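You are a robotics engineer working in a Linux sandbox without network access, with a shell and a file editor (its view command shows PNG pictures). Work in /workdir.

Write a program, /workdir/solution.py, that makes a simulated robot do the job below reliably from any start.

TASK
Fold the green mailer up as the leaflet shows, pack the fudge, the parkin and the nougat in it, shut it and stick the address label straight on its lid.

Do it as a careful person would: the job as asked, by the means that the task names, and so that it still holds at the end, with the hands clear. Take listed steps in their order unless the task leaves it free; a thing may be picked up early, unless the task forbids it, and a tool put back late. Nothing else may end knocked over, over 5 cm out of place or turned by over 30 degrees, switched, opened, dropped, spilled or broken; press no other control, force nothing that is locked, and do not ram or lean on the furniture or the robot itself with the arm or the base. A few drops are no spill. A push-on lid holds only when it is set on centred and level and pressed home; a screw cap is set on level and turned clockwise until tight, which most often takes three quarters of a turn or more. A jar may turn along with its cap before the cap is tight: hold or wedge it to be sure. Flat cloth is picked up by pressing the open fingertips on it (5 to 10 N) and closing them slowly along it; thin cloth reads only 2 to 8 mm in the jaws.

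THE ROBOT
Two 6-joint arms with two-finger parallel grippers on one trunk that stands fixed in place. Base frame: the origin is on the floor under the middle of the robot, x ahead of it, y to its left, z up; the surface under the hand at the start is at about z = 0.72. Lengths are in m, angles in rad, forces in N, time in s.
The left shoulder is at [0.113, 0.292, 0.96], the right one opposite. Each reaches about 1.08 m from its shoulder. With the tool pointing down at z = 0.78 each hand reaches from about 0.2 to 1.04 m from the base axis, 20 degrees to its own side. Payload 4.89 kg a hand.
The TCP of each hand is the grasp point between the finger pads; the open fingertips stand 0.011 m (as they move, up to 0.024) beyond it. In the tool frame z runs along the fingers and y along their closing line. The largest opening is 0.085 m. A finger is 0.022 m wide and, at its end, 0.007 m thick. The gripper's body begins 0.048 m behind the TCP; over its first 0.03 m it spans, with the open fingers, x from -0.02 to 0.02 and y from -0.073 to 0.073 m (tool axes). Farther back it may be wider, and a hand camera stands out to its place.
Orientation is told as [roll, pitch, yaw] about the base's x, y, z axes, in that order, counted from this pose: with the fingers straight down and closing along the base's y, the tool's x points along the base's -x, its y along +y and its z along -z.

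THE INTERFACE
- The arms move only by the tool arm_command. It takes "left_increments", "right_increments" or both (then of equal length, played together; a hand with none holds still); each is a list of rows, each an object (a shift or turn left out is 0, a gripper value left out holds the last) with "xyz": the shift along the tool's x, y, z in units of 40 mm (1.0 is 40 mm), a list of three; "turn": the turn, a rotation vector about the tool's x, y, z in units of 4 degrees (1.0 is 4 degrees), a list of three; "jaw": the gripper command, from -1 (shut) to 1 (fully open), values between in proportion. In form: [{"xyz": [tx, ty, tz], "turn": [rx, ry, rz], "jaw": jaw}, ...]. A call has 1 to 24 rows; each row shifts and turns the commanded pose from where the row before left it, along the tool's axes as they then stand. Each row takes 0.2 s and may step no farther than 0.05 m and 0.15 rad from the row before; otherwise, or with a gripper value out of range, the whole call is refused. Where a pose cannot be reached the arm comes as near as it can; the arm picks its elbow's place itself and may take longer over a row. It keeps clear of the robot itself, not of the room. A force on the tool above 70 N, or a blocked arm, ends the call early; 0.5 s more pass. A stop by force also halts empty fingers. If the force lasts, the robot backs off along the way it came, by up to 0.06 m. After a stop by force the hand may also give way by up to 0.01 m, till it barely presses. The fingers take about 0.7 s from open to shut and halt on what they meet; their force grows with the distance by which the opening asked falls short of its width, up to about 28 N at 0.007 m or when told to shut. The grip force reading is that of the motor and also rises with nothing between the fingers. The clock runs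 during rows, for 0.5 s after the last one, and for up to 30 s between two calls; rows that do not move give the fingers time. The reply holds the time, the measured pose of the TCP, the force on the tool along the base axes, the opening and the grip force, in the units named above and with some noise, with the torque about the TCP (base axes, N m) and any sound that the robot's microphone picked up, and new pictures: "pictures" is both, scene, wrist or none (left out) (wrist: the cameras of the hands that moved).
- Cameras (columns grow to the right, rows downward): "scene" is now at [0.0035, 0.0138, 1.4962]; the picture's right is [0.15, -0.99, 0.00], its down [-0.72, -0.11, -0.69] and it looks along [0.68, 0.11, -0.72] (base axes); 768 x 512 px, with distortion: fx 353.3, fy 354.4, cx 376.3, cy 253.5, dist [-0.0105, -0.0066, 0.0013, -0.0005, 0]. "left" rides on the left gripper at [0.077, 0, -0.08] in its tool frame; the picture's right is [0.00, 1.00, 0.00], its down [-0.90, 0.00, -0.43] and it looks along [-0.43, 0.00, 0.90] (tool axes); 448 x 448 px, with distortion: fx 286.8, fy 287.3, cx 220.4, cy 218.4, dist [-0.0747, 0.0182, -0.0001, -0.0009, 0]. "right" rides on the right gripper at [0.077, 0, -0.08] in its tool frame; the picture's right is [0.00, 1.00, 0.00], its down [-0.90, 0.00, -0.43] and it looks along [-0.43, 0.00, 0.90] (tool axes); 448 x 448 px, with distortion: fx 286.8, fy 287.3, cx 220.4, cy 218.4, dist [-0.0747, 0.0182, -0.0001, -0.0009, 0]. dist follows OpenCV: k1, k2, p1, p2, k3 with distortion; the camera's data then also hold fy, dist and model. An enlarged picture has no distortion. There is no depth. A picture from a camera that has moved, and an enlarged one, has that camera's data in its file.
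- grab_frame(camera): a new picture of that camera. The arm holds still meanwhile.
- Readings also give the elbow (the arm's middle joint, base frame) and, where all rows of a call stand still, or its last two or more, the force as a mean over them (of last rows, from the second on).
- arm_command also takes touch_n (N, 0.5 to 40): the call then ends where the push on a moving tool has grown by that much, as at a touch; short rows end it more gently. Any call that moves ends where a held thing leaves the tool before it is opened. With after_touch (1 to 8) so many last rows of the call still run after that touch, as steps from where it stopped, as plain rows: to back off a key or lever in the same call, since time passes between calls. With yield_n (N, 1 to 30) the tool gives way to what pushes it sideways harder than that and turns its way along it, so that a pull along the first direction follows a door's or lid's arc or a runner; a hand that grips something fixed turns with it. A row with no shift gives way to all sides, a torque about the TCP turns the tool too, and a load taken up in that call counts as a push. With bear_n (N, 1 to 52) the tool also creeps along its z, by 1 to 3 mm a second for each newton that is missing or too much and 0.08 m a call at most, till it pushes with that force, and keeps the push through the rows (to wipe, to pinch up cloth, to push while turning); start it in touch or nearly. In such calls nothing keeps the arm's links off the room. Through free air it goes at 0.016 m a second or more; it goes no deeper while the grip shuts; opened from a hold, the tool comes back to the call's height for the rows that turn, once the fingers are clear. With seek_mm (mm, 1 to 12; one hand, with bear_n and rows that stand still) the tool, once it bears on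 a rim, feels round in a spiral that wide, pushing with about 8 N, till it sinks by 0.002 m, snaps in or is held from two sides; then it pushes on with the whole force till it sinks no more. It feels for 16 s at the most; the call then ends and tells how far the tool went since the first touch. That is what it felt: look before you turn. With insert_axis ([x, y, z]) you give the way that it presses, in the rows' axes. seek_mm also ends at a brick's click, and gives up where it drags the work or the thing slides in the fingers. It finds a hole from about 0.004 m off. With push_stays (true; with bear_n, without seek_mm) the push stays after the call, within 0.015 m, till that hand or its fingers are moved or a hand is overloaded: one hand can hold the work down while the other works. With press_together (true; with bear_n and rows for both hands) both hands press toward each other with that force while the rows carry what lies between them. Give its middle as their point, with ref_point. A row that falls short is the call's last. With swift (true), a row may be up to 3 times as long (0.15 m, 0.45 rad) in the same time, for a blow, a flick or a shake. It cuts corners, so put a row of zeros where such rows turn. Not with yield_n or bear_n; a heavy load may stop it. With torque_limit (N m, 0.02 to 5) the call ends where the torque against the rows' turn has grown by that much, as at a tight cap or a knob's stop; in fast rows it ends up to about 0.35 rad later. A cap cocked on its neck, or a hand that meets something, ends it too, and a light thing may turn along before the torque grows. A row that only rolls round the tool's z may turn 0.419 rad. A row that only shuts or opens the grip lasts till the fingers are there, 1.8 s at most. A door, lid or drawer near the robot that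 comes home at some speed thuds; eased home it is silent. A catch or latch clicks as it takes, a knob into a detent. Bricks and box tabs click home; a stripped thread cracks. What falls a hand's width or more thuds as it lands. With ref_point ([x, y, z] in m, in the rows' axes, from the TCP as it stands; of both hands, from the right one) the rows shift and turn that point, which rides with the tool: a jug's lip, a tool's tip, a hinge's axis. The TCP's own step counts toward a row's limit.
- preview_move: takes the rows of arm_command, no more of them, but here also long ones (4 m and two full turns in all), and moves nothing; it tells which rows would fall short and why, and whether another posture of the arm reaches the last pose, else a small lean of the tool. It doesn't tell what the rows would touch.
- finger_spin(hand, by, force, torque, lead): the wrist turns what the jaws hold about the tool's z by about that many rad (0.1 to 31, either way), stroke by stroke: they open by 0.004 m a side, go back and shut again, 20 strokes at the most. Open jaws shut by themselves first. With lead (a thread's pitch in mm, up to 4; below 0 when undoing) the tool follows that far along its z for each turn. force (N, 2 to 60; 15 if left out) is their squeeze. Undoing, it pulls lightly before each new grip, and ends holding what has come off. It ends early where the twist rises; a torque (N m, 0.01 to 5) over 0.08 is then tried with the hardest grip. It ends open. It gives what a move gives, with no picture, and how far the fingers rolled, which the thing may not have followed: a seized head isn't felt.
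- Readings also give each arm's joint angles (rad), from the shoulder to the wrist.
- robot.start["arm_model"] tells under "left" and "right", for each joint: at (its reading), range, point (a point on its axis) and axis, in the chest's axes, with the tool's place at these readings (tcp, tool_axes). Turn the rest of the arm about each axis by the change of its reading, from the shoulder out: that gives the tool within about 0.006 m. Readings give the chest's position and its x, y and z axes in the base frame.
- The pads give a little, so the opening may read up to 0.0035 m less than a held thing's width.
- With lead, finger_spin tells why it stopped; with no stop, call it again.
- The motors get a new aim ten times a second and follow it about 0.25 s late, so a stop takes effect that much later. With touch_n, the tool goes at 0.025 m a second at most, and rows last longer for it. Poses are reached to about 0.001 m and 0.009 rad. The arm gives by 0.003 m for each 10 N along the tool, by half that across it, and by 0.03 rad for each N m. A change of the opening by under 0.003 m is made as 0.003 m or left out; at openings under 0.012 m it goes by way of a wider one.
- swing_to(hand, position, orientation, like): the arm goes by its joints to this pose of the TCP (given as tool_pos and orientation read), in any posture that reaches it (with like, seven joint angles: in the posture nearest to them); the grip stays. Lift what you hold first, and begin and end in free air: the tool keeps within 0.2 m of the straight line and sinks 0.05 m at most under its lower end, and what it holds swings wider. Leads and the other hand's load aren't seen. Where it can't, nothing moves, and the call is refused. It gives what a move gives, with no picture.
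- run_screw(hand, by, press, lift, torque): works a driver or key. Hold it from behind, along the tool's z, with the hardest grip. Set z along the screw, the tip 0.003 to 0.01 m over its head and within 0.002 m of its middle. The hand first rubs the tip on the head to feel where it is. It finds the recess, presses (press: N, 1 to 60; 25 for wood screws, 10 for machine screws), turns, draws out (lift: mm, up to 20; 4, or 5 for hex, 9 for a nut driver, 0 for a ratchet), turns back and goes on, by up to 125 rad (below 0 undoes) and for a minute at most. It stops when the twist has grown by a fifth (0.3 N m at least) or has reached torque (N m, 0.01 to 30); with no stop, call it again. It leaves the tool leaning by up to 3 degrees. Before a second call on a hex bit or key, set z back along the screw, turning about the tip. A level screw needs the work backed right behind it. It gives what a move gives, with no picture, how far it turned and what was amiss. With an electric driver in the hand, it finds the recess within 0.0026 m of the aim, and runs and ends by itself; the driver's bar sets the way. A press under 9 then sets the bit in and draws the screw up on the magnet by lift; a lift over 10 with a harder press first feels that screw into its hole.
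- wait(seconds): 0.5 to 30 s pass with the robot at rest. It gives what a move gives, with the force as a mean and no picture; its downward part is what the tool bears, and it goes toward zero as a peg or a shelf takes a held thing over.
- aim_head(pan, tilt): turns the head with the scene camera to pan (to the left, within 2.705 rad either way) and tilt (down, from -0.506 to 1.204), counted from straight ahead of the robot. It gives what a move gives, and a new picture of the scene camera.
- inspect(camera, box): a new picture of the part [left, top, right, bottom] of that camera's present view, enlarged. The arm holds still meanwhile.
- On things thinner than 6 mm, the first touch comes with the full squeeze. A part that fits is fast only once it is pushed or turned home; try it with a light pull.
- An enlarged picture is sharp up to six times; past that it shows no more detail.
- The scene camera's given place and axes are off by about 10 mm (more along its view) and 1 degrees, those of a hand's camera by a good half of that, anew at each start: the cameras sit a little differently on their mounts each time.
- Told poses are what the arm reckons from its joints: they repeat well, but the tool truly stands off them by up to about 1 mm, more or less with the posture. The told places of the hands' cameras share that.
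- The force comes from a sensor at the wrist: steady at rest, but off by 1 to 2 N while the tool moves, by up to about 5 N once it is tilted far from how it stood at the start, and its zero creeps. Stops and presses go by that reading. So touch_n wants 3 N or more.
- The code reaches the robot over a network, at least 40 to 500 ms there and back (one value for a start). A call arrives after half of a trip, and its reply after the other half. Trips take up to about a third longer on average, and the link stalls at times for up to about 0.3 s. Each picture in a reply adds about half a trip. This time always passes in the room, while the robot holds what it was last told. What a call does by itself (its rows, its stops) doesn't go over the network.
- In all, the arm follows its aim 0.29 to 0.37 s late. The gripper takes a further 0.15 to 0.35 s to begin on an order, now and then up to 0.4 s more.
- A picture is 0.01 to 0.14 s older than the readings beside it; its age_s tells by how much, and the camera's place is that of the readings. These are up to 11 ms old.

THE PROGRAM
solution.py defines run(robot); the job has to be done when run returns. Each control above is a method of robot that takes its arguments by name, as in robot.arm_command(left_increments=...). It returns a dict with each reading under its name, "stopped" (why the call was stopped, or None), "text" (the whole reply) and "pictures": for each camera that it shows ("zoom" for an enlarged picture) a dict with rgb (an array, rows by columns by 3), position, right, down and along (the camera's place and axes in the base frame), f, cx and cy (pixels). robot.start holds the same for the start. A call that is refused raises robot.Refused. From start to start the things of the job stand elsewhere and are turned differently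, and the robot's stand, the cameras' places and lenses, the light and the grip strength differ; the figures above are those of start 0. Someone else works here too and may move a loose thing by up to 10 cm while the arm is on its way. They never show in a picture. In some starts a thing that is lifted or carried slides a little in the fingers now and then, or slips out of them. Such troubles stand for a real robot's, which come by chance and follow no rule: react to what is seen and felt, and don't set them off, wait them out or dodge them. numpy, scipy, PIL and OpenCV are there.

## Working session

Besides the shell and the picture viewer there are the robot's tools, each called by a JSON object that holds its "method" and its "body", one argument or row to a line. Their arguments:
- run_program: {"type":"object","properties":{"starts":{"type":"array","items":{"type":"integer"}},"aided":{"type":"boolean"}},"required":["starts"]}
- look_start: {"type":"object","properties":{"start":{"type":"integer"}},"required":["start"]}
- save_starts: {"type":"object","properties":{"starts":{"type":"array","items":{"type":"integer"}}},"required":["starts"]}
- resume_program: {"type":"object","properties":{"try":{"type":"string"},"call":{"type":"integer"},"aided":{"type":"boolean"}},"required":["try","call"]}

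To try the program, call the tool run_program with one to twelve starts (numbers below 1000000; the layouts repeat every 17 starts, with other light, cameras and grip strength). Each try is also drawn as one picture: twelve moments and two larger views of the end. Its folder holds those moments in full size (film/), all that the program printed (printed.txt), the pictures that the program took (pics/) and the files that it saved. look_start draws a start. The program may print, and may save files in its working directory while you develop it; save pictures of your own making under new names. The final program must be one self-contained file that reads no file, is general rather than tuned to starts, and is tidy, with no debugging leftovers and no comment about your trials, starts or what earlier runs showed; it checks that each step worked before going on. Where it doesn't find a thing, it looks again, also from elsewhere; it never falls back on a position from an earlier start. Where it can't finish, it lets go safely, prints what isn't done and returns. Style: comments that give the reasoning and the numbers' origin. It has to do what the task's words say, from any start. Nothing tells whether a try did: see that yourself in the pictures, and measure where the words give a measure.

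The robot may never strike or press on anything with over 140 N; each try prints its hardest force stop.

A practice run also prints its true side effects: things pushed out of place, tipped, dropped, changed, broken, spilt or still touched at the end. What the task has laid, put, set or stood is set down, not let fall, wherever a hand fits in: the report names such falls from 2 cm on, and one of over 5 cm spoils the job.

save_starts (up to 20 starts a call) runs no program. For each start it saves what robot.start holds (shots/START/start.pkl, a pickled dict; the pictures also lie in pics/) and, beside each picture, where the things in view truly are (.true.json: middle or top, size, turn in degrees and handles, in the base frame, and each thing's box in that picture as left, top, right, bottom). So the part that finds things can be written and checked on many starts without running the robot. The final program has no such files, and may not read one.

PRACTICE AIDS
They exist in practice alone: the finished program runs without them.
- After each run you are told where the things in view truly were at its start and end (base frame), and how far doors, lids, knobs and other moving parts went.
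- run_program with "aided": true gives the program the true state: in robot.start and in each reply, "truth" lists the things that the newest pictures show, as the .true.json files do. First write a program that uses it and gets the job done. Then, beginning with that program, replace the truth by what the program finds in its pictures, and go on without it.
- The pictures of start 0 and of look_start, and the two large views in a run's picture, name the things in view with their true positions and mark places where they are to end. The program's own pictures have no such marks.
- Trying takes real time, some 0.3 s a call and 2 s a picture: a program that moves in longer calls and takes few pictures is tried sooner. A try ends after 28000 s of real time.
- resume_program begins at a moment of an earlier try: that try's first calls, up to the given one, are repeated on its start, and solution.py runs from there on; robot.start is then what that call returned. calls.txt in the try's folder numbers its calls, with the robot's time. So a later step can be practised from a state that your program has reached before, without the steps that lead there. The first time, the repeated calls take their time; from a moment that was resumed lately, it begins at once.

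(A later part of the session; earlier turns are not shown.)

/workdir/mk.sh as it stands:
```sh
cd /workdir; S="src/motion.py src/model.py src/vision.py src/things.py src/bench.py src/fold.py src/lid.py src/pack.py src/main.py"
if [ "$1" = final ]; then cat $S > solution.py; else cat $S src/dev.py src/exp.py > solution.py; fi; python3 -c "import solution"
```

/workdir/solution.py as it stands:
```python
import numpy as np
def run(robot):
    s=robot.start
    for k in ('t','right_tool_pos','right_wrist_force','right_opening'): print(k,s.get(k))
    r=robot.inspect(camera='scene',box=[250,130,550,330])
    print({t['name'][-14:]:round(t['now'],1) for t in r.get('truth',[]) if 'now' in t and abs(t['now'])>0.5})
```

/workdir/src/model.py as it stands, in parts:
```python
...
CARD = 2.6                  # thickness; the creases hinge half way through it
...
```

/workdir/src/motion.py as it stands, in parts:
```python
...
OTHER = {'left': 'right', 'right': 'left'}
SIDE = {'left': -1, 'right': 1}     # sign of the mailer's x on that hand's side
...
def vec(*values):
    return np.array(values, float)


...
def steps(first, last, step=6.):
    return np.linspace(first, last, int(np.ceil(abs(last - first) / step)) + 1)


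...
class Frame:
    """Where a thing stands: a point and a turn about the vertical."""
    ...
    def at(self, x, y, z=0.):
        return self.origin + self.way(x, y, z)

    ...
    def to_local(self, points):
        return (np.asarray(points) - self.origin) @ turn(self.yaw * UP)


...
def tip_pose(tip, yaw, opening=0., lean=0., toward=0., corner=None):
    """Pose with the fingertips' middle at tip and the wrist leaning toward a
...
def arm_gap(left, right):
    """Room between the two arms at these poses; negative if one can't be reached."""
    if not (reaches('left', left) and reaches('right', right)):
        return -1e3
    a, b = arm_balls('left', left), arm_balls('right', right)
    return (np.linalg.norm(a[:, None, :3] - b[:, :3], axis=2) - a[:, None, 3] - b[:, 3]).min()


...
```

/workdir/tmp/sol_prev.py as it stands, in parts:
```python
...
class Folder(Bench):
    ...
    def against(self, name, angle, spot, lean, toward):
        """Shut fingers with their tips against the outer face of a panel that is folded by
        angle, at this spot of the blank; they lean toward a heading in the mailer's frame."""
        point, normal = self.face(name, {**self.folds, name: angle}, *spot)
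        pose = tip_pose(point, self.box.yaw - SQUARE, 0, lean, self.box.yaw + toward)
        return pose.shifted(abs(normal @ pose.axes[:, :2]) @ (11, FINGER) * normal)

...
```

```bash
cd /workdir && sh mk.sh && cat > tmp/e16.py <<'EOF'
import sys; sys.path.insert(0,'/workdir')
from solution import *
def test(box,folds,hand='right'):
    j=object.__new__(Job); j.box=box; j.folds=folds; side=SIDE[hand]; o=OTHER[hand]
    pin=tip_pose(box.at(45*SIDE[o],-2,CARD),box.yaw+90+90*SIDE[o],0,8,box.yaw+90-90*SIDE[o])
    for wall,end in(('front',-1),('back',1)):
        name=f'{hand} {wall} ear'; out=[]
        for angle in steps(0,148,15):
            if wall=='front': lean,swung=15,-40+angle/2.5
            else:
                lean=np.interp(angle,(0,45,90,150),(57,55,38,20)); swung=np.interp(angle,(0,45,90,150),(-20,0,20,25))
            p=j.against(name,angle,(144*side,88*end),lean,90-side*(90+end*swung))
            out.append(f'{angle:.0f}:{arm_gap(**{hand:p,o:pin}):.0f}{box.to_local(p.tip).round().astype(int).tolist() if wall=="front" else ""}')
        print(wall,' '.join(out))
test(Frame(vec(483.6,-3.6,720),-93.4),{'front':78,'back':74})
test(Frame(vec(480,0,720),-90),{'front':84,'back':74})
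EOF
python3 tmp/e16.py; grep -B6 -A3 '70 N' runs/055_start28/log.txt | cut -c1-220; ls runs/078_start215/film
```

```text
front 0:137[144, -81, 22] 15:135[146, -71, 24] 30:131[145, -60, 27] 44:124[141, -49, 29] 59:115[133, -38, 31] 74:103[123, -31, 33] 89:89[109, -26, 34] 104:79[100, -25, 34] 118:69[90, -26, 34] 133:59[79, -29, 33] 148:49[70, -35, 32]
back 0:183 15:181 30:177 44:170 59:158 74:145 89:124 104:107 118:90 133:74 148:57
front 0:136[144, -79, 24] 15:134[146, -68, 25] 30:130[145, -57, 26] 44:123[141, -46, 27] 59:114[133, -35, 28] 74:102[123, -27, 29] 89:88[109, -23, 30] 104:78[100, -22, 30] 118:68[90, -22, 30] 133:58[80, -25, 29] 148:48[70, -32, 29]
back 0:183 15:181 30:177 44:170 59:158 74:145 89:124 104:107 118:90 133:74 148:57
[109 225s] come_down<onto_mailer<pin |r [43.9 -1.8 15.4] e=[-1.1 0.2 2.8] F=[0.8 0.1 0.3] o=0.0 bw=80 fw=83 box=[-0. 1. 1.],0.1,0
[110 227s] feel<press<pin STOP |r [43.9 -1.5 4.4] e=[-1.1 0.5 -0. ] F=[0.1 0.8 0.9] o=0.0 bw=80 fw=83 box=[-0. 1. 1.],0.1,0
[111 228s] press<pin<pin_base |r [44. -1.6 3.5] e=[-1.2 0.4 11.6] F=[ 3.3 -6.8 31. ] o=0.0 bw=80 fw=83 box=[-0. 1. 1.],0.1,0
[112 229s] hold_down<press<pin |r [44. -1.5 3.5] e=[-1.2 0.5 11.6] F=[ 3.2 -6.4 30.4] o=0.0 bw=80 fw=83 box=[-0. 1. 1.],0.1,0
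** [113] check: ('[477.9   0.6 720. ] -90.1', 'true-found [1.1 0.4 1. ] 0.1 tilt 0')
[114 233s] travel<fold_ears<work |l [-203.9 -84.7 72.1] e=[ 0.2 0. -0.1] F=[-0.3 -0. -0.3] o=0.0 bw=80 fw=83 box=[-0. 1. 1.],0.1,0
   [115]> stops so far: 1, the hardest at 70 N
   [115]> stopped in row 17 (right hand): the force on the tool passed its limit at 70 N (the readings are from after the stop); the commanded pose is now the measured one
[115 237s] fold_ears<work<ears STOP |l [-113.5 -15.9 21.5] e=[0. 0. 0.] F=[-1.5 -1.2 0.1] o=0.0 bw=78 fw=91 lfe=74 box=[10. 11. 1.],-4.9,0
   [116]> stops so far: 1, the hardest at 70 N
   [117]> stops so far: 1, the hardest at 70 N
[117 248s] fold_ears<work<ears |l [-214.9 -23. 87.3] e=[ 0.7 -0.7 0.2] F=[-0.2 -0.1 -0.7] o=0.0 bw=77 fw=84 lfe=54 box=[27. 11. 1.],-1.9,0
   [118]> stops so far: 1, the hardest at 70 N
[118 251s] travel<fold_ears<work |l [-204.2 94.6 68. ] e=[-0.1 -0.3 0.8] F=[ 1.2 0.3 -0.8] o=0.0 bw=77 fw=84 lfe=54 box=[27. 11. 1.],-1.9,0
   [119]> stops so far: 1, the hardest at 70 N
[119 256s] fold_ears<work<ears |l [-70.4 35.2 30.4] e=[-0.6 0.1 -1.2] F=[-0.3 0.3 -0.7] o=0.0 bw=77 fw=84 lfe=54 box=[27. 11. 1.],-1.9,0
   [120]> stops so far: 1, the hardest at 70 N
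   [121]> stops so far: 1, the hardest at 70 N
[121 267s] fold_ears<work<ears |l [-214.6 31.7 102.7] e=[ 0.5 -0.3 0.4] F=[ 0.5 1. -1.7] o=0.0 bw=77 fw=84 lfe=54 box=[27. 11. 1.],-1.9,0
   [122]> stops so far: 1, the hardest at 70 N
[122 268s] insist<let_up<fold_ears |r [46.6 2.3 35.1] e=[ 1.2 3.9 11.2] F=[ 0.4 0.4 -0.5] o=0.0 bw=77 fw=84 lfe=54 box=[27. 11. 1.],-1.9,0
   [123]> stops so far: 1, the hardest at 70 N
[123 272s] travel<park<see |l [-518.9 -80. 300.2] e=[ 0.2 -0.8 0.2] F=[-0.3 -0.9 -0.7] o=0.0 |r [521.1 -76.7 299.5] e=[ 0.3 -0.1 -0.5] F=[-0.1 -0. -0.1] o=0.0 box=[27. 11. 1.],-1.9,0
** [124] see: (np.float32(0.99), (('[488.3 -26.4 720. ] -92.3', 'true-found [0.7 0.4 1. ] 0.3 tilt 0'), {'f': 84, 'b': 75, 'l': 2, 'lfe': 54, 'lbe': 0}, ''))
   [125]> stops so far: 1, the hardest at 70 N
[125 277s] travel<onto_mailer<pin |r [ 44.9 -2. 100.1] e=[-0.1 0. 0.1] F=[0.7 0.8 0.4] o=0.0 bw=77 fw=84 lfe=54 box=[-0. 1. 1.],0.3,0
** [126] check: ('[488.5 -26.2 720. ] -92.3', 'true-found [0.5 0.2 1. ] 0.3 tilt 0')
   [127]> stops so far: 1, the hardest at 70 N
[127 282s] come_down<onto_mailer<pin |r [45.3 -2.3 12.1] e=[ 0.2 -0.1 -0.5] F=[ 0.5 -0.2 0.5] o=0.0 bw=77 fw=84 lfe=54 box=[-0. 1. 1.],0.3,0
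   [128]> stops so far: 1, the hardest at 70 N
[128 284s] feel<press<pin STOP |r [45.5 -2.1 4.3] e=[ 0.3 0.2 -0. ] F=[0.7 0.9 0.7] o=0.0 bw=77 fw=84 lfe=54 box=[-0. 1. 1.],0.3,0
   [129]> stops so far: 1, the hardest at 70 N
[129 285s] press<pin<pin_base |r [45.3 -2.2 3.6] e=[-0. -0.1 11.8] F=[ 2.8 -6.1 29.9] o=0.0 bw=77 fw=84 lfe=54 box=[-0. 1. 1.],0.3,0
   [130]> stops so far: 1, the hardest at 70 N
[130 286s] hold_down<press<pin |r [45.3 -2.2 3.6] e=[ 0.1 -0.1 11.8] F=[ 0.4 -6.2 30.6] o=0.0 bw=77 fw=84 lfe=54 box=[-0. 1. 1.],0.3,0
** [131] check: ('[488.3 -26.3 720. ] -92.4', 'true-found [0.7 0.3 1. ] 0.4 tilt 0')
   [132]> stops so far: 1, the hardest at 70 N
[132 289s] travel<fold_ears<work |l [-203.9 -93.1 69.3] e=[ 0.1 -0.3 0.4] F=[-0.3 -0. -1.1] o=0.0 bw=77 fw=84 lfe=54 box=[-0. 1. 1.],0.4,0
   [133]> stops so far: 1, the hardest at 70 N
[133 295s] fold_ears<work<ears |l [-69.4 -31.9 29.3] e=[ 0.6 -0.1 0.4] F=[-0.6 -0.3 -0.5] o=0.0 bw=77 fw=79 lfe=145 box=[-0. 1. 1.],0.4,0
   [134]> stops so far: 1, the hardest at 70 N
   [135]> stops so far: 1, the hardest at 70 N
[135 307s] fold_ears<work<ears |l [-215. -29.2 99.1] e=[ 0.7 0.2 -0.1] F=[ 0.2 0. -0.4] o=0.0 bw=77 fw=78 lfe=85 box=[-0. 1. 1.],0.4,0
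   [136]> stops so far: 1, the hardest at 70 N
[136 310s] travel<fold_ears<work |l [-203. 96.7 65.8] e=[ 0.9 0.4 -0.6] F=[ 1. 0. -1.8] o=0.0 bw=77 fw=78 box=[-0. 1. 1.],0.4,0
   [137]> stops so far: 1, the hardest at 70 N
[137 316s] fold_ears<work<ears |l [-69.3 36.5 33.4] e=[ 0.1 -0.6 0.2] F=[-1.3 -0.6 -0.7] o=0.0 bw=74 fw=78 lbe=145 lfe=85 box=[-0. 1. 1.],0.4,0
   [138]> stops so far: 1, the hardest at 70 N
   [139]> stops so far: 1, the hardest at 70 N
[139 327s] fold_ears<work<ears |l [-215.1 33. 104. ] e=[-0.2 -0.7 -0.1] F=[ 0.4 0.8 -1.9] o=0.0 bw=72 fw=78 lbe=86 box=[-0. 1. 1.],0.4,0
   [140]> stops so far: 1, the hardest at 70 N
[140 328s] insist<let_up<fold_ears |r [45.6 -1.9 23.6] e=[ 0.4 -0. 0. ] F=[ 0.4 0.2 -0.3] o=0.0 bw=72 fw=78 box=[-0. 1. 1.],0.4,0
   [141]> stops so far: 1, the hardest at 70 N
[141 332s] travel<park<see |l [-542. -111.3 299.2] e=[ 0.1 -0.5 -0.8] F=[ 0. -0.5 -1. ] o=0.0 |r [498.5 -67.7 298.5] e=[ 1.7 0.5 -1.5] F=[ 0.4 0.3 -0.1] o=0.0 box=[-0. 1. 1.],0.4,0
** [142] see: (np.float32(0.99), (('[489.1 -26.4 720. ] -92.2', 'true-found [-0.1  0.4  1. ] 0.2 tilt 0'), {'f': 78, 'b': 71, 'l': 2, 'lfe': 86, 'lbe': 86}, ''))
   [143]> stops so far: 1, the hardest at 70 N
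===== 5 the right ears (call 143, 334s)
   [144]> stops so far: 1, the hardest at 70 N
[144 338s] travel<onto_mailer<pin |l [-44.4 -1.9 100.5] e=[0.4 0.1 0.5] F=[-0.7 -0.4 -0.8] o=0.0 bw=72 fw=78 lbe=86 lfe=85 box=[-0. -0. 1.],0.2,0
** [145] check: ('[488.9 -26.3 720. ] -92.2', 'true-found [0.1 0.3 1. ] 0.2 tilt 0')
   [146]> stops so far: 1, the hardest at 70 N
[146 342s] come_down<onto_mailer<pin |l [-44.5 -1.1 12.8] e=[0.3 0.8 0.2] F=[-0.4 -0.2 -0.6] o=0.0 bw=72 fw=78 lbe=86 lfe=85 box=[-0. 0. 1.],0.2,0
   [147]> stops so far: 1, the hardest at 70 N
[147 344s] feel<press<pin STOP |l [-44.7 -1.1 4.3] e=[ 0.2 0.8 -0. ] F=[ 0. -0.1 -0.9] o=0.0 bw=72 fw=78 lbe=86 lfe=85 box=[-0. 0. 1.],0.2,0
   [148]> stops so far: 1, the hardest at 70 N
[148 345s] press<pin<pin_base |l [-44.7 -1. 3.4] e=[ 0.3 0.8 11.6] F=[-3.3 -7.5 29.2] o=0.0 bw=72 fw=78 lbe=86 lfe=85 box=[-0. 0. 1.],0.2,0
   [149]> stops so far: 1, the hardest at 70 N
[149 346s] hold_down<press<pin |l [-44.6 -1. 3.4] e=[ 0.4 0.8 11.6] F=[-3.3 -7.4 28.9] o=0.0 bw=72 fw=78 lbe=86 lfe=85 box=[-0. 0. 1.],0.2,0
** [150] check: ('[489.1 -26.5 720. ] -92.2', 'true-found [-0.1  0.5  1. ] 0.2 tilt 0')
   [151]> stops so far: 1, the hardest at 70 N
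[151 350s] travel<fold_ears<work |r [204.1 -94.4 66.3] e=[ 0.1 0.9 -0.8] F=[0.1 0.8 0.5] o=0.0 bw=72 fw=78 lbe=86 lfe=85 box=[-1. -0. 1.],0.2,0
   [152]> stops so far: 1, the hardest at 70 N
[152 356s] fold_ears<work<ears |r [ 70.1 -33.9 31.9] e=[ 0.4 1.4 -0.3] F=[1.8 1.1 1. ] o=0.0 bw=72 fw=79 lbe=86 lfe=85 rfe=146 box=[-1. -0. 1.],0.2,0
   [153]> stops so far: 1, the hardest at 70 N
   [154]> stops so far: 1, the hardest at 70 N
[154 367s] fold_ears<work<ears |r [215.6 -31.5 101.5] e=[-0.1 1. -1.3] F=[ 1. 0.3 -0.3] o=0.0 bw=72 fw=77 lbe=86 lfe=85 rfe=86 box=[ 0. -0. 1.],0.2,0
   [155]> stops so far: 1, the hardest at 70 N
[155 370s] travel<fold_ears<work |r [204.1 99.1 64.1] e=[ 0.1 1.1 -0.6] F=[ 1. -0.2 0.6] o=0.0 bw=72 fw=77 lbe=86 lfe=85 box=[ 0. -0. 1.],0.2,0
   [156]> stops so far: 1, the hardest at 70 N
[156 376s] fold_ears<work<ears |r [69.3 40.3 34.1] e=[ 0. 0.2 -0.8] F=[1.9 0.4 0.7] o=0.0 bw=73 fw=77 lbe=86 lfe=85 rbe=149 rfe=86 box=[ 0. -0. 1.],0.2,0
   [157]> stops so far: 1, the hardest at 70 N
   [158]> stops so far: 1, the hardest at 70 N
[158 387s] fold_ears<work<ears |r [215. 36.3 105.1] e=[-0. -0. -1.2] F=[0.6 0.5 0.2] o=0.0 bw=70 fw=77 lbe=86 lfe=85 rbe=88 box=[0. 1. 1.],0.2,0
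   [159]> stops so far: 1, the hardest at 70 N
[159 388s] insist<let_up<fold_ears |l [-44.5 -1.7 22.7] e=[ 0.5 0.3 -0.7] F=[-0.6 -0.8 -1.1] o=0.0 bw=70 fw=77 lbe=86 lfe=85 box=[ 0. -0. 1.],0.2,0
   [160]> stops so far: 1, the hardest at 70 N
[160 392s] travel<park<see |l [-541.9 -110.4 302.9] e=[ 0.9 -0.8 2.9] F=[-0.6 -0.3 -0.7] o=0.0 |r [497.9 -71. 299.2] e=[ 1.5 -0.5 -0.8] F=[ 0.1 0.4 -0.4] o=0.0 box=[ 0. -0. 1.],0.2,0
** [161] see: (np.float32(0.99), (('[489.3 -26.5 720. ] -92.3', 'true-found [-0.3 -0.5  1. ] 0.3 tilt 0'), {'f': 77, 'b': 70, 'l': 1, 'lfe': 86, 'lbe': 86, 'rfe': 86, 'rbe': 88}, ''))
   [162]> stops so far: 1, the hardest at 70 N
===== 6 the right side (call 162, 394s)
   [163]> stops so far: 1, the hardest at 70 N
[163 398s] travel<onto_mailer<pin |l [-44.6 -2.5 100.9] e=[ 0.4 -0.4 0.9] F=[-0.7 -0.5 -0.7] o=0.0 bw=70 fw=77 lbe=86 lfe=85 rbe=88 rfe=86 box=[ 1. -0. 1.],0.3,0
** [164] check: ('[489.1 -26.6 720. ] -92.3', 'true-found [-0.1 -0.4  1. ] 0.3 tilt 0')
   [165]> stops so far: 1, the hardest at 70 N
[165 403s] come_down<onto_mailer<pin |l [-45.1 -1.5 13.3] e=[-0. 0.2 0.7] F=[-0.3 -0.2 -0.6] o=0.0 bw=70 fw=77 lbe=86 lfe=85 rbe=88 rfe=86 box=[ 0. -0. 1.],0.3,0
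   [166]> stops so far: 1, the hardest at 70 N
[166 405s] feel<press<pin STOP |l [-45.9 -1. 4.2] e=[-0.8 0.8 -0. ] F=[-0.5 -0.7 0. ] o=0.0 bw=70 fw=77 lbe=86 lfe=85 rbe=88 rfe=86 box=[ 0. -0. 1.],0.3,0
   [167]> stops so far: 1, the hardest at 70 N
[167 406s] press<pin<pin_base |l [-45.9 -1.1 3.7] e=[-0.7 0.6 12. ] F=[-3.1 -7.5 29.4] o=0.0 bw=70 fw=77 lbe=86 lfe=85 rbe=88 rfe=86 box=[ 0. -0. 1.],0.3,0
   [168]> stops so far: 1, the hardest at 70 N
[168 407s] hold_down<press<pin |l [-45.9 -1.1 3.7] e=[-0.7 0.6 12. ] F=[-3. -7.5 29. ] o=0.0 bw=70 fw=77 lbe=86 lfe=85 rbe=88 rfe=86 box=[ 0. -0. 1.],0.3,0
** [169] check: ('[489.2 -26.6 720. ] -92.3', 'true-found [-0.2 -0.4  1. ] 0.3 tilt 0')
   [170]> stops so far: 1, the hardest at 70 N
[170 411s] travel<pry<take_up |r [278.6 -18.8 25.5] e=[-0.2 -0.1 0.5] F=[0.6 0.2 0.2] o=56.3 bw=70 fw=77 lbe=86 lfe=85 rfe=86 box=[ 0. -0. 1.],0.3,0
   [171]> stops so far: 1, the hardest at 70 N
[171 415s] feel<pry<take_up STOP |r [278.9 -19.2 0. ] e=[ 0.1 -0.6 -0. ] F=[ 0.4 -0.2 0.3] o=56.3 bw=70 fw=77 lbe=86 lfe=85 rfe=86 box=[0. 1. 1.],0.3,0
   [172]> stops so far: 1, the hardest at 70 N
[172 416s] pry<take_up<fold_side |r [278.9 -19. 0.3] e=[ 0.1 -0.4 0.1] F=[-0.2 0.2 0.4] o=56.3 bw=70 fw=77 lbe=86 lfe=85 rfe=86 box=[0. 1. 1.],0.3,0
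   [173]> stops so far: 1, the hardest at 70 N
[173 419s] feel<pry<take_up STOP |r [271.4 -19.3 0.2] e=[-0. -0.7 0. ] F=[0.6 0.3 0. ] o=56.3 bw=70 fw=77 lbe=86 lfe=85 rfe=86 box=[0. 1. 1.],0.3,0
   [174]> stops so far: 1, the hardest at 70 N
[174 420s] pry<take_up<fold_side |r [268.7 -18.3 0.7] e=[0.4 0.3 0.4] F=[0.9 0.8 1.9] o=56.8 bw=70 fw=77 lbe=86 lfe=85 rfe=86 box=[0. 1. 1.],0.3,0
   [175]> stops so far: 1, the hardest at 70 N
[175 421s] feel<pry<take_up STOP |r [268.4 -19.1 1.4] e=[ 0.1 -0.5 1.1] F=[1.3 0.6 0.5] o=56.8 bw=70 fw=77 lbe=86 lfe=85 rfe=86 box=[0. 1. 1.],0.3,0
   [176]> stops so far: 1, the hardest at 70 N
[176 422s] pry<take_up<fold_side |r [267.7 -19. 1.2] e=[ 2.3 -0.4 1. ] F=[ 8.3 -0.2 2.2] o=56.3 bw=70 fw=77 lbe=86 lfe=85 rfe=86 box=[0. 1. 1.],0.3,0
   [177]> stops so far: 1, the hardest at 70 N
[177 425s] pry<take_up<fold_side |r [265.6 -17.4 12.8] e=[ 1.8 -0.3 0.7] F=[5. 0.7 0.4] o=56.3 bw=70 fw=77 lbe=86 lfe=85 rfe=86 riw=5 row=2 rwt=6 box=[0. 1. 1.],0.3,0
   [178]> stops so far: 1, the hardest at 70 N
[178 426s] pry<take_up<fold_side |r [265.5 -19.8 11.4] e=[ 1.7 -0.1 0.1] F=[7.2 0.3 0.8] o=56.3 bw=70 fw=77 lbe=86 lfe=85 rfe=86 riw=7 rwt=7 box=[0. 1. 1.],0.3,0
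** [178] pry: 11.383113482435038
   [179]> stops so far: 1, the hardest at 70 N
[179 429s] take_up<fold_side<work |r [260. -20.7 9.7] e=[ 1.2 -0.7 0.4] F=[ 4.7 -0.6 0.4] o=56.3 bw=70 fw=77 lbe=86 lfe=85 rfe=86 riw=8 row=4 rwt=8 box=[0. 1. 1.],0.3,0
   [180]> stops so far: 1, the hardest at 70 N
[180 433s] fold_side<work<side_wall |r [247.5 -19.9 51.2] e=[0.4 0.1 0.3] F=[2.6 0.3 1.3] o=56.3 bw=70 fw=77 lbe=86 lfe=85 rfe=86 riw=4 row=24 rwt=4 box=[2. 1. 1.],0.3,0
   [181]> stops so far: 1, the hardest at 70 N
[181 434s] insist<let_up<fold_side |l [-44.8 -1.7 23.2] e=[-1. 0. -0.5] F=[-0.3 -0.4 -1.2] o=0.0 bw=70 fw=77 lbe=86 lfe=85 riw=3 row=24 rwt=3 box=[-0. 1. 2.],0.3,0
   [182]> stops so far: 1, the hardest at 70 N
[182 436s] travel<draw_walls_up<fold_side |l [-101.3 -0.6 86.4] e=[0.7 0.4 0.6] F=[-0.5 -0.5 -0.5] o=84.7 bw=70 fw=77 lbe=86 lfe=85 riw=2 row=23 rwt=3 box=[-1. 1. 2.],0.3,0
   [183]> stops so far: 1, the hardest at 70 N
[183 439s] feel<draw_walls_up<fold_side STOP |l [-101.2 -0.5 76. ] e=[ 0.8 0.6 -0. ] F=[-0.7 -1. 1.7] o=85.3 bw=70 fw=78 lbe=86 lfe=85 riw=2 row=23 rwt=3 box=[-1. 1. 2.],0.3,0
   [184]> stops so far: 1, the hardest at 70 N
[184 453s] draw_walls_up<fold_side<work |l [-101.4 -0.3 68.4] e=[0.6 0.8 3.6] F=[-1.2 -1.6 8.9] o=51.3 bw=86 fw=92 lbe=86 lfe=85 riw=2 row=23 rwt=3 box=[-1. 1. 1.],0.3,0
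   [185]> stops so far: 1, the hardest at 70 N
[185 454s] hold_down<draw_walls_up<fold_side |l [-101.5 -0.1 68.4] e=[0.5 1. 3.5] F=[-1.6 -2.1 11.7] o=51.6 bw=86 fw=92 lbe=86 lfe=85 riw=2 row=23 rwt=3 box=[-1. 1. 1.],0.3,0
   [186]> stops so far: 1, the hardest at 70 N
[186 458s] fold_side<work<side_wall |r [120.1 -20.2 138.2] e=[-0. -0.2 0.3] F=[1.9 1.1 0.3] o=56.3 lbe=86 lfe=85 rfe=89 riw=7 row=81 rwt=7 box=[-1. 2. 2.],-0.7,0
   [187]> stops so far: 1, the hardest at 70 N
[187 461s] fold_side<work<side_wall |r [ 58.8 -20.3 110.8] e=[ 0.4 -0.4 0.2] F=[1.5 0.8 1.2] o=56.8 lbe=86 lfe=85 rfe=90 riw=14 row=90 rwt=45 box=[-1. 2. 1.],-0.7,0
   [188]> stops so far: 1, the hardest at 70 N
[188 464s] fold_side<work<side_wall |r [ 88.8 -20.4 99.9] e=[ 0.4 -0.5 0.6] F=[ 0.3 -0.4 1.3] o=84.7 lbe=86 lfe=85 rbe=90 rfe=90 riw=11 row=90 rwt=58 box=[-1. 2. 1.],-0.7,0
   [189]> stops so far: 1, the hardest at 70 N
[189 466s] fold_side<work<side_wall |r [ 72.6 -20.3 69.5] e=[-0.1 -0.3 0.2] F=[2. 0.6 1.4] o=84.7 fw=92 lbe=86 lfe=85 rbe=90 rfe=90 riw=13 row=90 rwt=68 box=[-1. 2. 1.],-0.7,0
   [190]> stops so far: 1, the hardest at 70 N
   [190]> stopped in row 1 (left hand): the held thing left the tool; the commanded pose is now the measured one
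[190 467s] insist<fold_side<work STOP |l [-101.1 -0.6 69.4] e=[0. 0. 0.] F=[-0.7 -1.5 1. ] o=51.3 fw=92 lbe=86 lfe=85 rbe=90 rfe=90 riw=12 row=90 rwt=68 box=[-1. 2. 1.],-0.7,0
   [191]> stops so far: 1, the hardest at 70 N
[191 468s] insist<fold_side<work |l [-102.2 -0.8 71.9] e=[-0.2 0.3 0.1] F=[-0.5 -0.2 -0.8] o=51.3 fw=92 lbe=85 lfe=85 rbe=90 rfe=90 riw=12 row=90 rwt=68 box=[-1. 2. 1.],-0.7,0
< truncated lines 153-530 >
... so far: 1, the hardest at 70 N
[391 850s] insist<shut_lid<work |r [ 30. -52.5 103.8] e=[ 0. -0.6 1.2] F=[0.2 0.1 2.1] o=49.9 fw=89 lbe=90 lfe=90 liw=97 llw=95 low=90 lwt=82 l=76 rlw=95 tf=101 box=[-1. 1. 1.],-0.2,0
   [392]> stops so far: 1, the hardest at 70 N
[392 852s] insist<shut_lid<work |r [ 30.3 -28.8 93.5] e=[ 0.3 -0.2 0.6] F=[-0.1 -0.4 0.7] o=0.0 lbe=90 lfe=90 liw=97 llw=95 low=90 lwt=82 l=78 rlw=95 rwt=83 tf=99 box=[-1. 1. 1.],-0.2,0
   [393]> stops so far: 1, the hardest at 70 N
[393 853s] insist<shut_lid<work |r [ 30.2 -29.5 87.5] e=[0.2 0.2 1.2] F=[-0.5 -0. 1.7] o=0.0 lbe=90 lfe=90 liw=97 llw=95 low=90 lwt=82 l=82 rlw=95 rwt=83 tf=97 box=[-1. 1. 1.],-0.2,0
   [394]> stops so far: 1, the hardest at 70 N
[394 855s] insist<shut_lid<work |r [ 30.2 -30.6 74.1] e=[ 0.2 -0.2 1. ] F=[ 0.1 -0.7 2.3] o=0.0 fw=89 lfe=90 liw=97 llw=95 low=90 lwt=82 l=90 rlw=95 rwt=83 tf=90 box=[-1. 1. 1.],-0.2,0
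   [395]> stops so far: 1, the hardest at 70 N
   [396]> stops so far: 1, the hardest at 70 N
[396 866s] shut_lid<work<lid |r [ 30. -30.8 140.7] e=[ 0. -0.4 0.7] F=[ 0. -0.1 -0.1] o=0.0 fw=89 lbe=90 lfe=90 liw=97 llw=95 low=90 lwt=82 l=90 rwt=83 tf=90 box=[-1. 1. 1.],-0.2,0
   [397]> stops so far: 1, the hardest at 70 N
[397 867s] insist<let_up<shut_lid |l [-109.6 -24.9 93.4] e=[-0.4 0.1 0.1] F=[-0.3 -0.6 -1.3] o=0.0 fw=89 lbe=90 lfe=90 liw=97 llw=95 low=90 lwt=82 l=90 rwt=83 tf=90 box=[-1. 1. 1.],-0.2,0
   [398]> stops so far: 1, the hardest at 70 N
[398 871s] travel<park<see_lid |l [-537.6 -109.5 300.1] e=[ 0.9 -0.5 0.1] F=[-0.7 -0.3 -0.6] o=0.0 |r [501.1 -77.3 299.4] e=[ 0.2 -0.3 -0.6] F=[ 0.2 -0.2 0.2] o=0.0 box=[-1. 1. 1.],-0.2,0
   [399]> stops so far: 1, the hardest at 70 N
[399 875s] travel<see_lid<shut_lid |l [-199.8 -0.2 210.2] e=[ 0.2 -0.2 0.2] F=[ 0.3 0.8 -1.8] o=85.3 bw=91 fw=89 lbe=90 lfe=90 liw=97 llw=95 low=90 lwt=82 l=90 tf=90 box=[-1. 1. 1.],-0.2,0
** [400] see_lid: (('[492.4 -21.6 720. ] -91.8', 'true-found [0.6 0.6 1. ] -0.2 tilt 0'), {'f': 90, 'b': 90, 'l': 90, 'lfe': 90, 'lbe': 90, 'rfe': 90, 'rbe': 90, 'ro': 90, 'rt': 82, 'ri': 98, 'lo': 90, 'lt': 82, 'li': 98
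   [401]> stops so far: 1, the hardest at 70 N
[401 880s] travel<park<see |l [-538.1 -109. 300.2] e=[ 0.5 -0.1 0.2] F=[-0.2 0.1 -0.7] o=0.0 box=[-1. 1. 1.],-0.2,0
** [402] see: (np.float32(0.88), (('[492.5 -21.7 720. ] -91.9', 'true-found [0.5 0.7 1. ] -0.1 tilt 0'), {'f': 90, 'b': 90, 'l': 90, 'lfe': 90, 'lbe': 90, 'rfe': 90, 'rbe': 90, 'ro': 90, 'rt': 82, 'ri': 98, 'lo': 90, 'lt
   [403]> stops so far: 1, the hardest at 70 N
===== 15 the label (call 403, 881s)
** [405] find_label: ('scene', ('[ 745.6 -391.1  795. ] -61.7', 'true-found [-0.6 -0.9  0. ] -0.3 tilt 0'))
   [406]> stops so far: 1, the hardest at 70 N
[406 886s] travel<peel_label<stick_label |r [435.4 209.7 189.7] e=[0.4 0.4 0.7] F=[-0.1 0.8 1.3] o=85.3 rbe=90 rfe=90 riw=96 rlw=95 row=90 rwt=83 box=[-1. 0. 1.],-0.1,0
** [407] find_label: ('right', ('[ 744.3 -392.5  795. ] -61.4', 'true-found [0.7 0.5 0. ] -0.6 tilt 0'))
   [408]> stops so far: 1, the hardest at 70 N
[408 888s] peel_label<stick_label |r [426.5 227.2 106.6] e=[0.3 0.7 0.6] F=[0.1 1. 1.2] o=50.5 riw=96 row=90 rwt=83
   [409]> stops so far: 1, the hardest at 70 N
[409 890s] come_down<peel_label<stick_label |r [408.8 255.5 84.6] e=[-0.1 -0.2 -0.2] F=[0.2 0.4 1.4] o=50.5 riw=96 row=90 rwt=83
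   [410]> stops so far: 1, the hardest at 70 N
[410 892s] jaws<peel_label<stick_label |r [407.2 258.2 83.3] e=[-0.2 -0. 0.3] F=[-0.6 1.5 3.3] o=0.3 riw=96 row=90 rwt=83
   [411]> stops so far: 1, the hardest at 70 N
[411 895s] insist<peel_label<stick_label |r [405.1 256.5 87.5] e=[-0.1 -0.6 0.1] F=[-2.4 -0.7 2.2] o=0.3 riw=96 row=90 rwt=83
   [412]> stops so far: 1, the hardest at 70 N
[412 897s] insist<peel_label<stick_label |r [406.2 256.7 93. ] e=[ 1. -0.3 -0.4] F=[-0.4 0.6 1. ] o=0.3 riw=96 row=90 rwt=83
   [413]> stops so far: 1, the hardest at 70 N
[413 898s] insist<peel_label<stick_label |r [407.8 258.1 113.3] e=[ 0.5 -0. 0.4] F=[-0.2 0.8 0.5] o=0.3 riw=96 row=90 rwt=83
   [414]> stops so far: 1, the hardest at 70 N
[414 900s] insist<peel_label<stick_label |r [407.4 258.2 162.3] e=[ 0.1 0.1 -0.6] F=[-0.1 0.9 0.6] o=0.3 riw=96 row=90 rwt=83
** [414] peel_label: 180
   [415]> stops so far: 1, the hardest at 70 N
[415 905s] insist<lay_label<stick_label |r [ 55.2 -29.8 162.9] e=[ 1.2 -1.8 -0.1] F=[-0.3 0.5 1.3] o=0.3 bw=91 fw=89 liw=97 llw=95 low=90 lwt=82 l=90 riw=96 row=90 rwt=83
   [416]> stops so far: 1, the hardest at 70 N
[416 908s] insist<lay_label<stick_label |r [ 54.3 -27.5 102.1] e=[ 0.2 0.5 -0.9] F=[-0.8 -0. 0.7] o=0.3 bw=91 fw=89 liw=97 llw=95 low=90 lwt=82 l=90 riw=96 row=90 rwt=83
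** [417] hanging_label: (array([0.8, 1.2, 0. ]), np.float64(-0.1))
   [418]> stops so far: 1, the hardest at 70 N
[418 910s] insist<lay_label<stick_label |r [ 54.8 -27.7 83. ] e=[0.7 0.3 0. ] F=[-0.3 -0.4 2.7] o=0.3 bw=91 fw=89 lfe=90 liw=97 llw=95 low=90 lwt=82 l=90 riw=96 rlw=95 row=90 rwt=83 tf=90 box=[-1. 0. 1.],-0.1,0
   [419]> stops so far: 1, the hardest at 70 N
[419 914s] travel<lay_label<stick_label |l [ 11.2 17.1 101.7] e=[ 1.2 -0.8 1.7] F=[-0.4 -0.3 -0.7] o=0.0 bw=91 fw=89 lfe=90 liw=97 llw=95 low=90 lwt=82 l=90 riw=96 rlw=95 row=90 rwt=83 tf=89 box=[-1. 0. 1.],-0.1,0
   [420]> stops so far: 1, the hardest at 70 N
[420 915s] lay_label<stick_label |l [10.6 17.6 86.8] e=[ 0.5 -0.3 1.8] F=[-0.5 -0.6 -0.8] o=0.0 bw=91 fw=89 lfe=90 liw=97 llw=95 low=90 lwt=82 l=90 riw=96 rlw=95 row=90 rwt=83 tf=89 box=[-1. 0. 1.],-0.1,0
   [421]> stops so far: 1, the hardest at 70 N
[421 917s] feel<press<lay_label STOP |l [10.6 17.8 78.6] e=[ 0.5 -0.1 -0. ] F=[-0.6 -1. -0.8] o=0.0 bw=91 fw=89 lfe=90 liw=97 llw=95 low=90 lwt=82 l=91 riw=96 rlw=95 row=90 rwt=83 tf=89 box=[-1. 0. 1.],-0.1,0
   [422]> stops so far: 1, the hardest at 70 N
[422 918s] press<lay_label<stick_label |l [10.6 18. 78.3] e=[ 0.5 -0. 2.6] F=[-1. -2.4 5.1] o=0.0 bw=91 fw=89 lfe=90 liw=97 llw=95 low=90 lwt=82 l=91 riw=96 rlw=95 row=90 rwt=83 tf=88 box=[-1. 0. 1.],-0.1,0
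   [423]> stops so far: 1, the hardest at 70 N
[423 919s] hold_down<press<lay_label |l [10.6 18. 78.3] e=[ 0.5 -0. 2.6] F=[-0.3 -1.9 4.8] o=0.0 bw=91 fw=89 lfe=90 liw=97 llw=95 low=90 lwt=82 l=91 riw=96 rlw=95 row=90 rwt=83 tf=88 box=[-1. 0. 1.],-0.1,0
   [424]> stops so far: 1, the hardest at 70 N
[424 921s] jaws<lay_label<stick_label |r [ 54.5 -27.8 83.3] e=[ 0. -0.5 1.3] F=[-0.8 0.8 3.7] o=11.6 bw=91 fw=89 lfe=90 liw=97 llw=95 low=90 lwt=82 l=91 riw=96 rlw=95 row=90 rwt=83 tf=88 box=[-1. 0. 1.],-0.1,0
   [425]> stops so far: 1, the hardest at 70 N
[425 924s] insist<lay_label<stick_label |r [ 54.7 -63. 104. ] e=[ 0.6 -1.2 -0.1] F=[-0.3 0.5 1. ] o=11.9 bw=91 fw=89 lfe=90 liw=97 llw=95 low=90 lwt=82 l=91 riw=96 rlw=95 row=90 rwt=83 tf=88 box=[-1. 0. 1.],-0.1,0
   [426]> stops so far: 1, the hardest at 70 N
[426 924s] insist<let_up<lay_label |l [10.4 17.6 97. ] e=[ 0.3 -0.3 -1.1] F=[-0.2 -0.7 -1.5] o=0.0 bw=91 fw=89 lfe=90 liw=97 llw=95 low=90 lwt=82 l=91 riw=96 rlw=95 row=90 rwt=83 tf=88 box=[-1. 0. 1.],-0.1,0
   [427]> stops so far: 1, the hardest at 70 N
[427 928s] travel<park<lay_label |r [500.9 -74.4 299.3] e=[-0.2 1.1 -0.7] F=[-0.1 -0.3 0.2] o=0.0 bw=91 fw=89 lfe=90 liw=97 llw=95 low=90 lwt=82 l=91 riw=96 rlw=95 row=90 rwt=83 tf=88 box=[-1. 0. 1.],-0.1,0
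   [428]> stops so far: 1, the hardest at 70 N
[428 932s] lay_label<stick_label |l [-14.5 31.4 80.8] e=[ 0.5 0.4 -0.2] F=[-0.3 -0.2 -0.8] o=0.0 bw=91 fw=89 lfe=90 liw=97 llw=95 low=90 lwt=82 l=91 riw=96 rlw=95 row=90 rwt=83 tf=88 box=[-1. 0. 1.],-0.1,0
   [429]> stops so far: 1, the hardest at 70 N
[429 934s] feel<lay_label<stick_label STOP |l [-14.6 31.2 75.4] e=[ 0.5 0.1 -0. ] F=[-0.7 -0.5 1. ] o=0.0 bw=91 fw=89 lfe=90 liw=97 llw=95 low=90 lwt=82 l=91 riw=96 rlw=95 row=90 rwt=83 tf=88 box=[-1. 0. 1.],-0.1,0
   [430]> stops so far: 1, the hardest at 70 N
[430 935s] lay_label<stick_label |l [-14.8 31. 82.5] e=[ 0.3 -0. -0.5] F=[-0.7 -0.4 -0.9] o=0.0 bw=91 fw=89 lfe=90 liw=97 llw=95 low=90 lwt=82 l=91 riw=96 rlw=95 row=90 rwt=83 tf=88 box=[-1. 0. 1.],-0.1,0
   [431]> stops so far: 1, the hardest at 70 N
[431 936s] lay_label<stick_label |l [-14.6 -0.2 80.4] e=[ 0.5 -0.2 -0.6] F=[-0.1 -0.9 -0.6] o=0.0 bw=91 fw=89 lfe=90 liw=97 llw=95 low=90 lwt=82 l=91 riw=96 rlw=95 row=90 rwt=83 tf=88 box=[-1. 0. 1.],-0.1,0
   [432]> stops so far: 1, the hardest at 70 N
[432 938s] feel<lay_label<stick_label STOP |l [-14.7 -0.3 74.2] e=[ 0.4 -0.3 -0. ] F=[-0.6 -0.6 1. ] o=0.0 bw=91 fw=89 lfe=90 liw=97 llw=95 low=90 lwt=82 l=91 riw=96 rlw=95 row=90 rwt=83 tf=88 box=[-1. 0. 1.],-0.1,0
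   [433]> stops so far: 1, the hardest at 70 N
[433 939s] lay_label<stick_label |l [-14.7 -0.1 83.2] e=[ 0.4 -0.1 0.2] F=[-0.4 -0.4 -1. ] o=0.0 bw=91 fw=89 lfe=90 liw=97 llw=95 low=90 lwt=82 l=91 riw=96 rlw=95 row=90 rwt=83 tf=88 box=[-1. 0. 1.],-0.1,0
   [434]> stops so far: 1, the hardest at 70 N
[434 940s] lay_label<stick_label |l [-14.9 -30.8 81.2] e=[0.1 0.1 0.2] F=[-0.8 -0.3 -0.9] o=0.0 bw=91 fw=89 lfe=90 liw=97 llw=95 low=90 lwt=82 l=91 riw=96 rlw=95 row=90 rwt=83 tf=88 box=[-1. 0. 1.],-0.1,0
   [435]> stops so far: 1, the hardest at 70 N
[435 942s] feel<lay_label<stick_label STOP |l [-14.9 -30.7 73.2] e=[ 0.2 0.3 -0. ] F=[-0.4 -0.4 0.4] o=0.0 bw=91 fw=89 lfe=90 liw=97 llw=95 low=90 lwt=82 l=92 riw=96 rlw=95 row=90 rwt=83 tf=88 box=[-1. 0. 1.],-0.1,0
   [436]> stops so far: 1, the hardest at 70 N
[436 943s] lay_label<stick_label |l [-15.1 -30.7 82.7] e=[ 0. 0.3 -0.3] F=[-0.5 -0.2 -1. ] o=0.0 bw=91 fw=89 lfe=90 liw=97 llw=95 low=90 lwt=82 l=92 riw=96 rlw=95 row=90 rwt=83 tf=88 box=[-1. 0. 1.],-0.1,0
   [437]> stops so far: 1, the hardest at 70 N
[437 944s] lay_label<stick_label |l [17.9 30.6 80.6] e=[-0. -0.3 -0.4] F=[-1.1 -0.7 -0.8] o=0.0 bw=91 fw=89 lfe=90 liw=97 llw=95 low=90 lwt=82 l=92 riw=96 rlw=95 row=90 rwt=83 tf=88 box=[-1. 0. 1.],-0.1,0
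   [438]> stops so far: 1, the hardest at 70 N
[438 946s] feel<lay_label<stick_label STOP |l [18.6 30.5 75.1] e=[ 0.7 -0.5 -0. ] F=[-0.8 -0.7 0.4] o=0.0 bw=91 fw=89 lfe=90 liw=97 llw=95 low=90 lwt=82 l=92 riw=96 rlw=95 row=90 rwt=83 tf=88 box=[-1. 0. 1.],-0.1,0
   [439]> stops so far: 1, the hardest at 70 N
[439 947s] lay_label<stick_label |l [18.7 31.4 83.4] e=[0.8 0.3 0.4] F=[-0.4 -0.8 -1. ] o=0.0 bw=91 fw=89 lfe=90 liw=97 llw=95 low=90 lwt=82 l=92 riw=96 rlw=95 row=90 rwt=83 tf=88 box=[-1. 0. 1.],-0.1,0
   [440]> stops so far: 1, the hardest at 70 N
[440 948s] lay_label<stick_label |l [18.7 0.3 80.9] e=[ 0.8 0.2 -0.1] F=[-0.6 -0.3 -0.6] o=0.0 bw=91 fw=89 lfe=90 liw=97 llw=95 low=90 lwt=82 l=92 riw=96 rlw=95 row=90 rwt=83 tf=88 box=[-1. 0. 1.],-0.1,0
   [441]> stops so far: 1, the hardest at 70 N
[441 950s] feel<lay_label<stick_label STOP |l [18.3 -0. 74.2] e=[ 0.4 -0. -0. ] F=[-0.3 -0.8 1.3] o=0.0 bw=91 fw=89 lfe=90 liw=97 llw=95 low=90 lwt=82 l=92 riw=96 rlw=95 row=90 rwt=83 tf=88 box=[-1. 0. 1.],-0.1,0
   [442]> stops so far: 1, the hardest at 70 N
[442 951s] lay_label<stick_label |l [18.3 -0. 83. ] e=[ 0.4 -0. -0. ] F=[-0.7 -0.6 -1.3] o=0.0 bw=91 fw=89 lfe=90 liw=97 llw=95 low=90 lwt=82 l=92 riw=96 rlw=95 row=90 rwt=83 tf=88 box=[-1. 0. 1.],-0.1,0
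   [443]> stops so far: 1, the hardest at 70 N
[443 952s] lay_label<stick_label |l [ 18.2 -30.8 80.7] e=[ 0.3 0.2 -0.3] F=[-0.7 -0.7 -0.5] o=0.0 bw=91 fw=89 lfe=90 liw=97 llw=95 low=90 lwt=82 l=92 riw=96 rlw=95 row=90 rwt=83 tf=88 box=[-1. 0. 1.],-0.1,0
   [444]> stops so far: 1, the hardest at 70 N
[444 954s] feel<lay_label<stick_label STOP |l [ 18.2 -31.2 72.8] e=[ 0.3 -0.2 -0. ] F=[-0.1 -0.5 0.1] o=0.0 bw=91 fw=89 lfe=90 liw=97 llw=95 low=90 lwt=82 l=92 riw=96 rlw=95 row=90 rwt=83 tf=88 box=[-1. 0. 1.],-0.1,0
   [445]> stops so far: 1, the hardest at 70 N
[445 955s] lay_label<stick_label |l [ 17.9 -31.5 83.3] e=[-0. -0.5 0.3] F=[-0.7 -0.3 -1.3] o=0.0 bw=91 fw=89 lfe=90 liw=97 llw=95 low=90 lwt=82 l=92 riw=96 rlw=95 row=90 rwt=83 tf=88 box=[-1. 0. 1.],-0.1,0
   [446]> stops so far: 1, the hardest at 70 N
[446 956s] lay_label<stick_label |l [51.1 31.5 81.1] e=[0.2 0.5 0.1] F=[-0.4 -0. -0.7] o=0.0 bw=91 fw=89 lfe=90 liw=97 llw=95 low=90 lwt=82 l=92 riw=96 rlw=95 row=90 rwt=83 tf=88 box=[-1. 0. 1.],-0.1,0
   [447]> stops so far: 1, the hardest at 70 N
[447 958s] feel<lay_label<stick_label STOP |l [51.3 31.5 75.3] e=[ 0.4 0.5 -0. ] F=[-0.4 -0.6 0.6] o=0.0 bw=91 fw=89 lfe=90 liw=97 llw=95 low=90 lwt=82 l=92 riw=96 rlw=95 row=90 rwt=83 tf=88 box=[-1. 0. 1.],-0.1,0
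   [448]> stops so far: 1, the hardest at 70 N
[448 959s] lay_label<stick_label |l [51.2 31. 82.5] e=[ 0.3 0. -0.5] F=[-0.7 -0.9 -0.9] o=0.0 bw=91 fw=89 lfe=90 liw=97 llw=95 low=90 lwt=82 l=92 riw=96 rlw=95 row=90 rwt=83 tf=88 box=[-1. 0. 1.],-0.1,0
   [449]> stops so far: 1, the hardest at 70 N
[449 960s] lay_label<stick_label |l [51.4 0.2 81. ] e=[ 0.4 0.1 -0. ] F=[-0.5 -0.5 -0.5] o=0.0 bw=91 fw=89 lfe=90 liw=97 llw=95 low=90 lwt=82 l=92 riw=96 rlw=95 row=90 rwt=83 tf=88 box=[-1. 0. 1.],-0.1,0
   [450]> stops so far: 1, the hardest at 70 N
[450 962s] feel<lay_label<stick_label STOP |l [51.3 0.1 74.2] e=[ 0.4 0.1 -0. ] F=[-0.5 -0.7 0.2] o=0.0 bw=91 fw=89 lfe=90 liw=97 llw=95 low=90 lwt=82 l=92 riw=96 rlw=95 row=90 rwt=83 tf=88 box=[-1. 0. 1.],-0.1,0
   [451]> stops so far: 1, the hardest at 70 N
[451 963s] lay_label<stick_label |l [51.5 0.3 82.8] e=[ 0.6 0.2 -0.2] F=[-0.5 -0.8 -0.6] o=0.0 bw=91 fw=89 lfe=90 liw=97 llw=95 low=90 lwt=82 l=92 riw=96 rlw=95 row=90 rwt=83 tf=88 box=[-1. 0. 1.],-0.1,0
   [452]> stops so far: 1, the hardest at 70 N
[452 964s] lay_label<stick_label |l [ 51.6 -31.1 80.7] e=[ 0.7 -0.1 -0.3] F=[-0.6 -0.5 -0.8] o=0.0 bw=91 fw=89 lfe=90 liw=97 llw=95 low=90 lwt=82 l=92 riw=96 rlw=95 row=90 rwt=83 tf=88 box=[-1. 0. 1.],-0.1,0
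   [453]> stops so far: 1, the hardest at 70 N
[453 966s] feel<lay_label<stick_label STOP |l [ 51.5 -31.1 73.1] e=[ 0.6 -0.1 -0. ] F=[-0.3 -1. 0.3] o=0.0 bw=91 fw=89 lfe=90 liw=97 llw=95 low=90 lwt=82 l=92 riw=96 rlw=95 row=90 rwt=83 tf=88 box=[-1. 0. 1.],-0.1,0
   [454]> stops so far: 1, the hardest at 70 N
[454 967s] lay_label<stick_label |l [ 51.5 -31.2 83. ] e=[ 0.6 -0.2 -0. ] F=[-0.4 -0.5 -1.3] o=0.0 bw=91 fw=89 lfe=90 liw=97 llw=95 low=90 lwt=82 l=92 riw=96 rlw=95 row=90 rwt=83 tf=88 box=[-1. 0. 1.],-0.1,0
   [455]> stops so far: 1, the hardest at 70 N
[455 972s] travel<park<see |l [-537.4 -111.6 299.1] e=[ 0.7 -0.9 -0.9] F=[ 0.2 -0.7 -0.7] o=0.0 box=[-1. 0. 1.],-0.1,0
** [456] see: (np.float32(0.88), (('[492.4 -21.8 720. ] -91.7', 'true-found [0.6 0.8 1. ] -0.3 tilt 0'), {'f': 90, 'b': 90, 'l': 90, 'lfe': 90, 'lbe': 90, 'rfe': 90, 'rbe': 90, 'ro': 90, 'rt': 82, 'ri': 98, 'lo': 90, 'lt
** [456] find_label: ('scene', ('[493.1 -40.9 795. ] -92.1', 'true-found [ 0.9 -0.1 -1. ] 0.1 tilt 2'))
   [457]> stops so far: 1, the hardest at 70 N
===== DONE 457 973.1
00_0s.png
01_39s.png
02_81s.png
03_113s.png
04_158s.png
05_241s.png
06_392s.png
07_487s.png
08_583s.png
09_647s.png
10_802s.png
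11_957s.png
```

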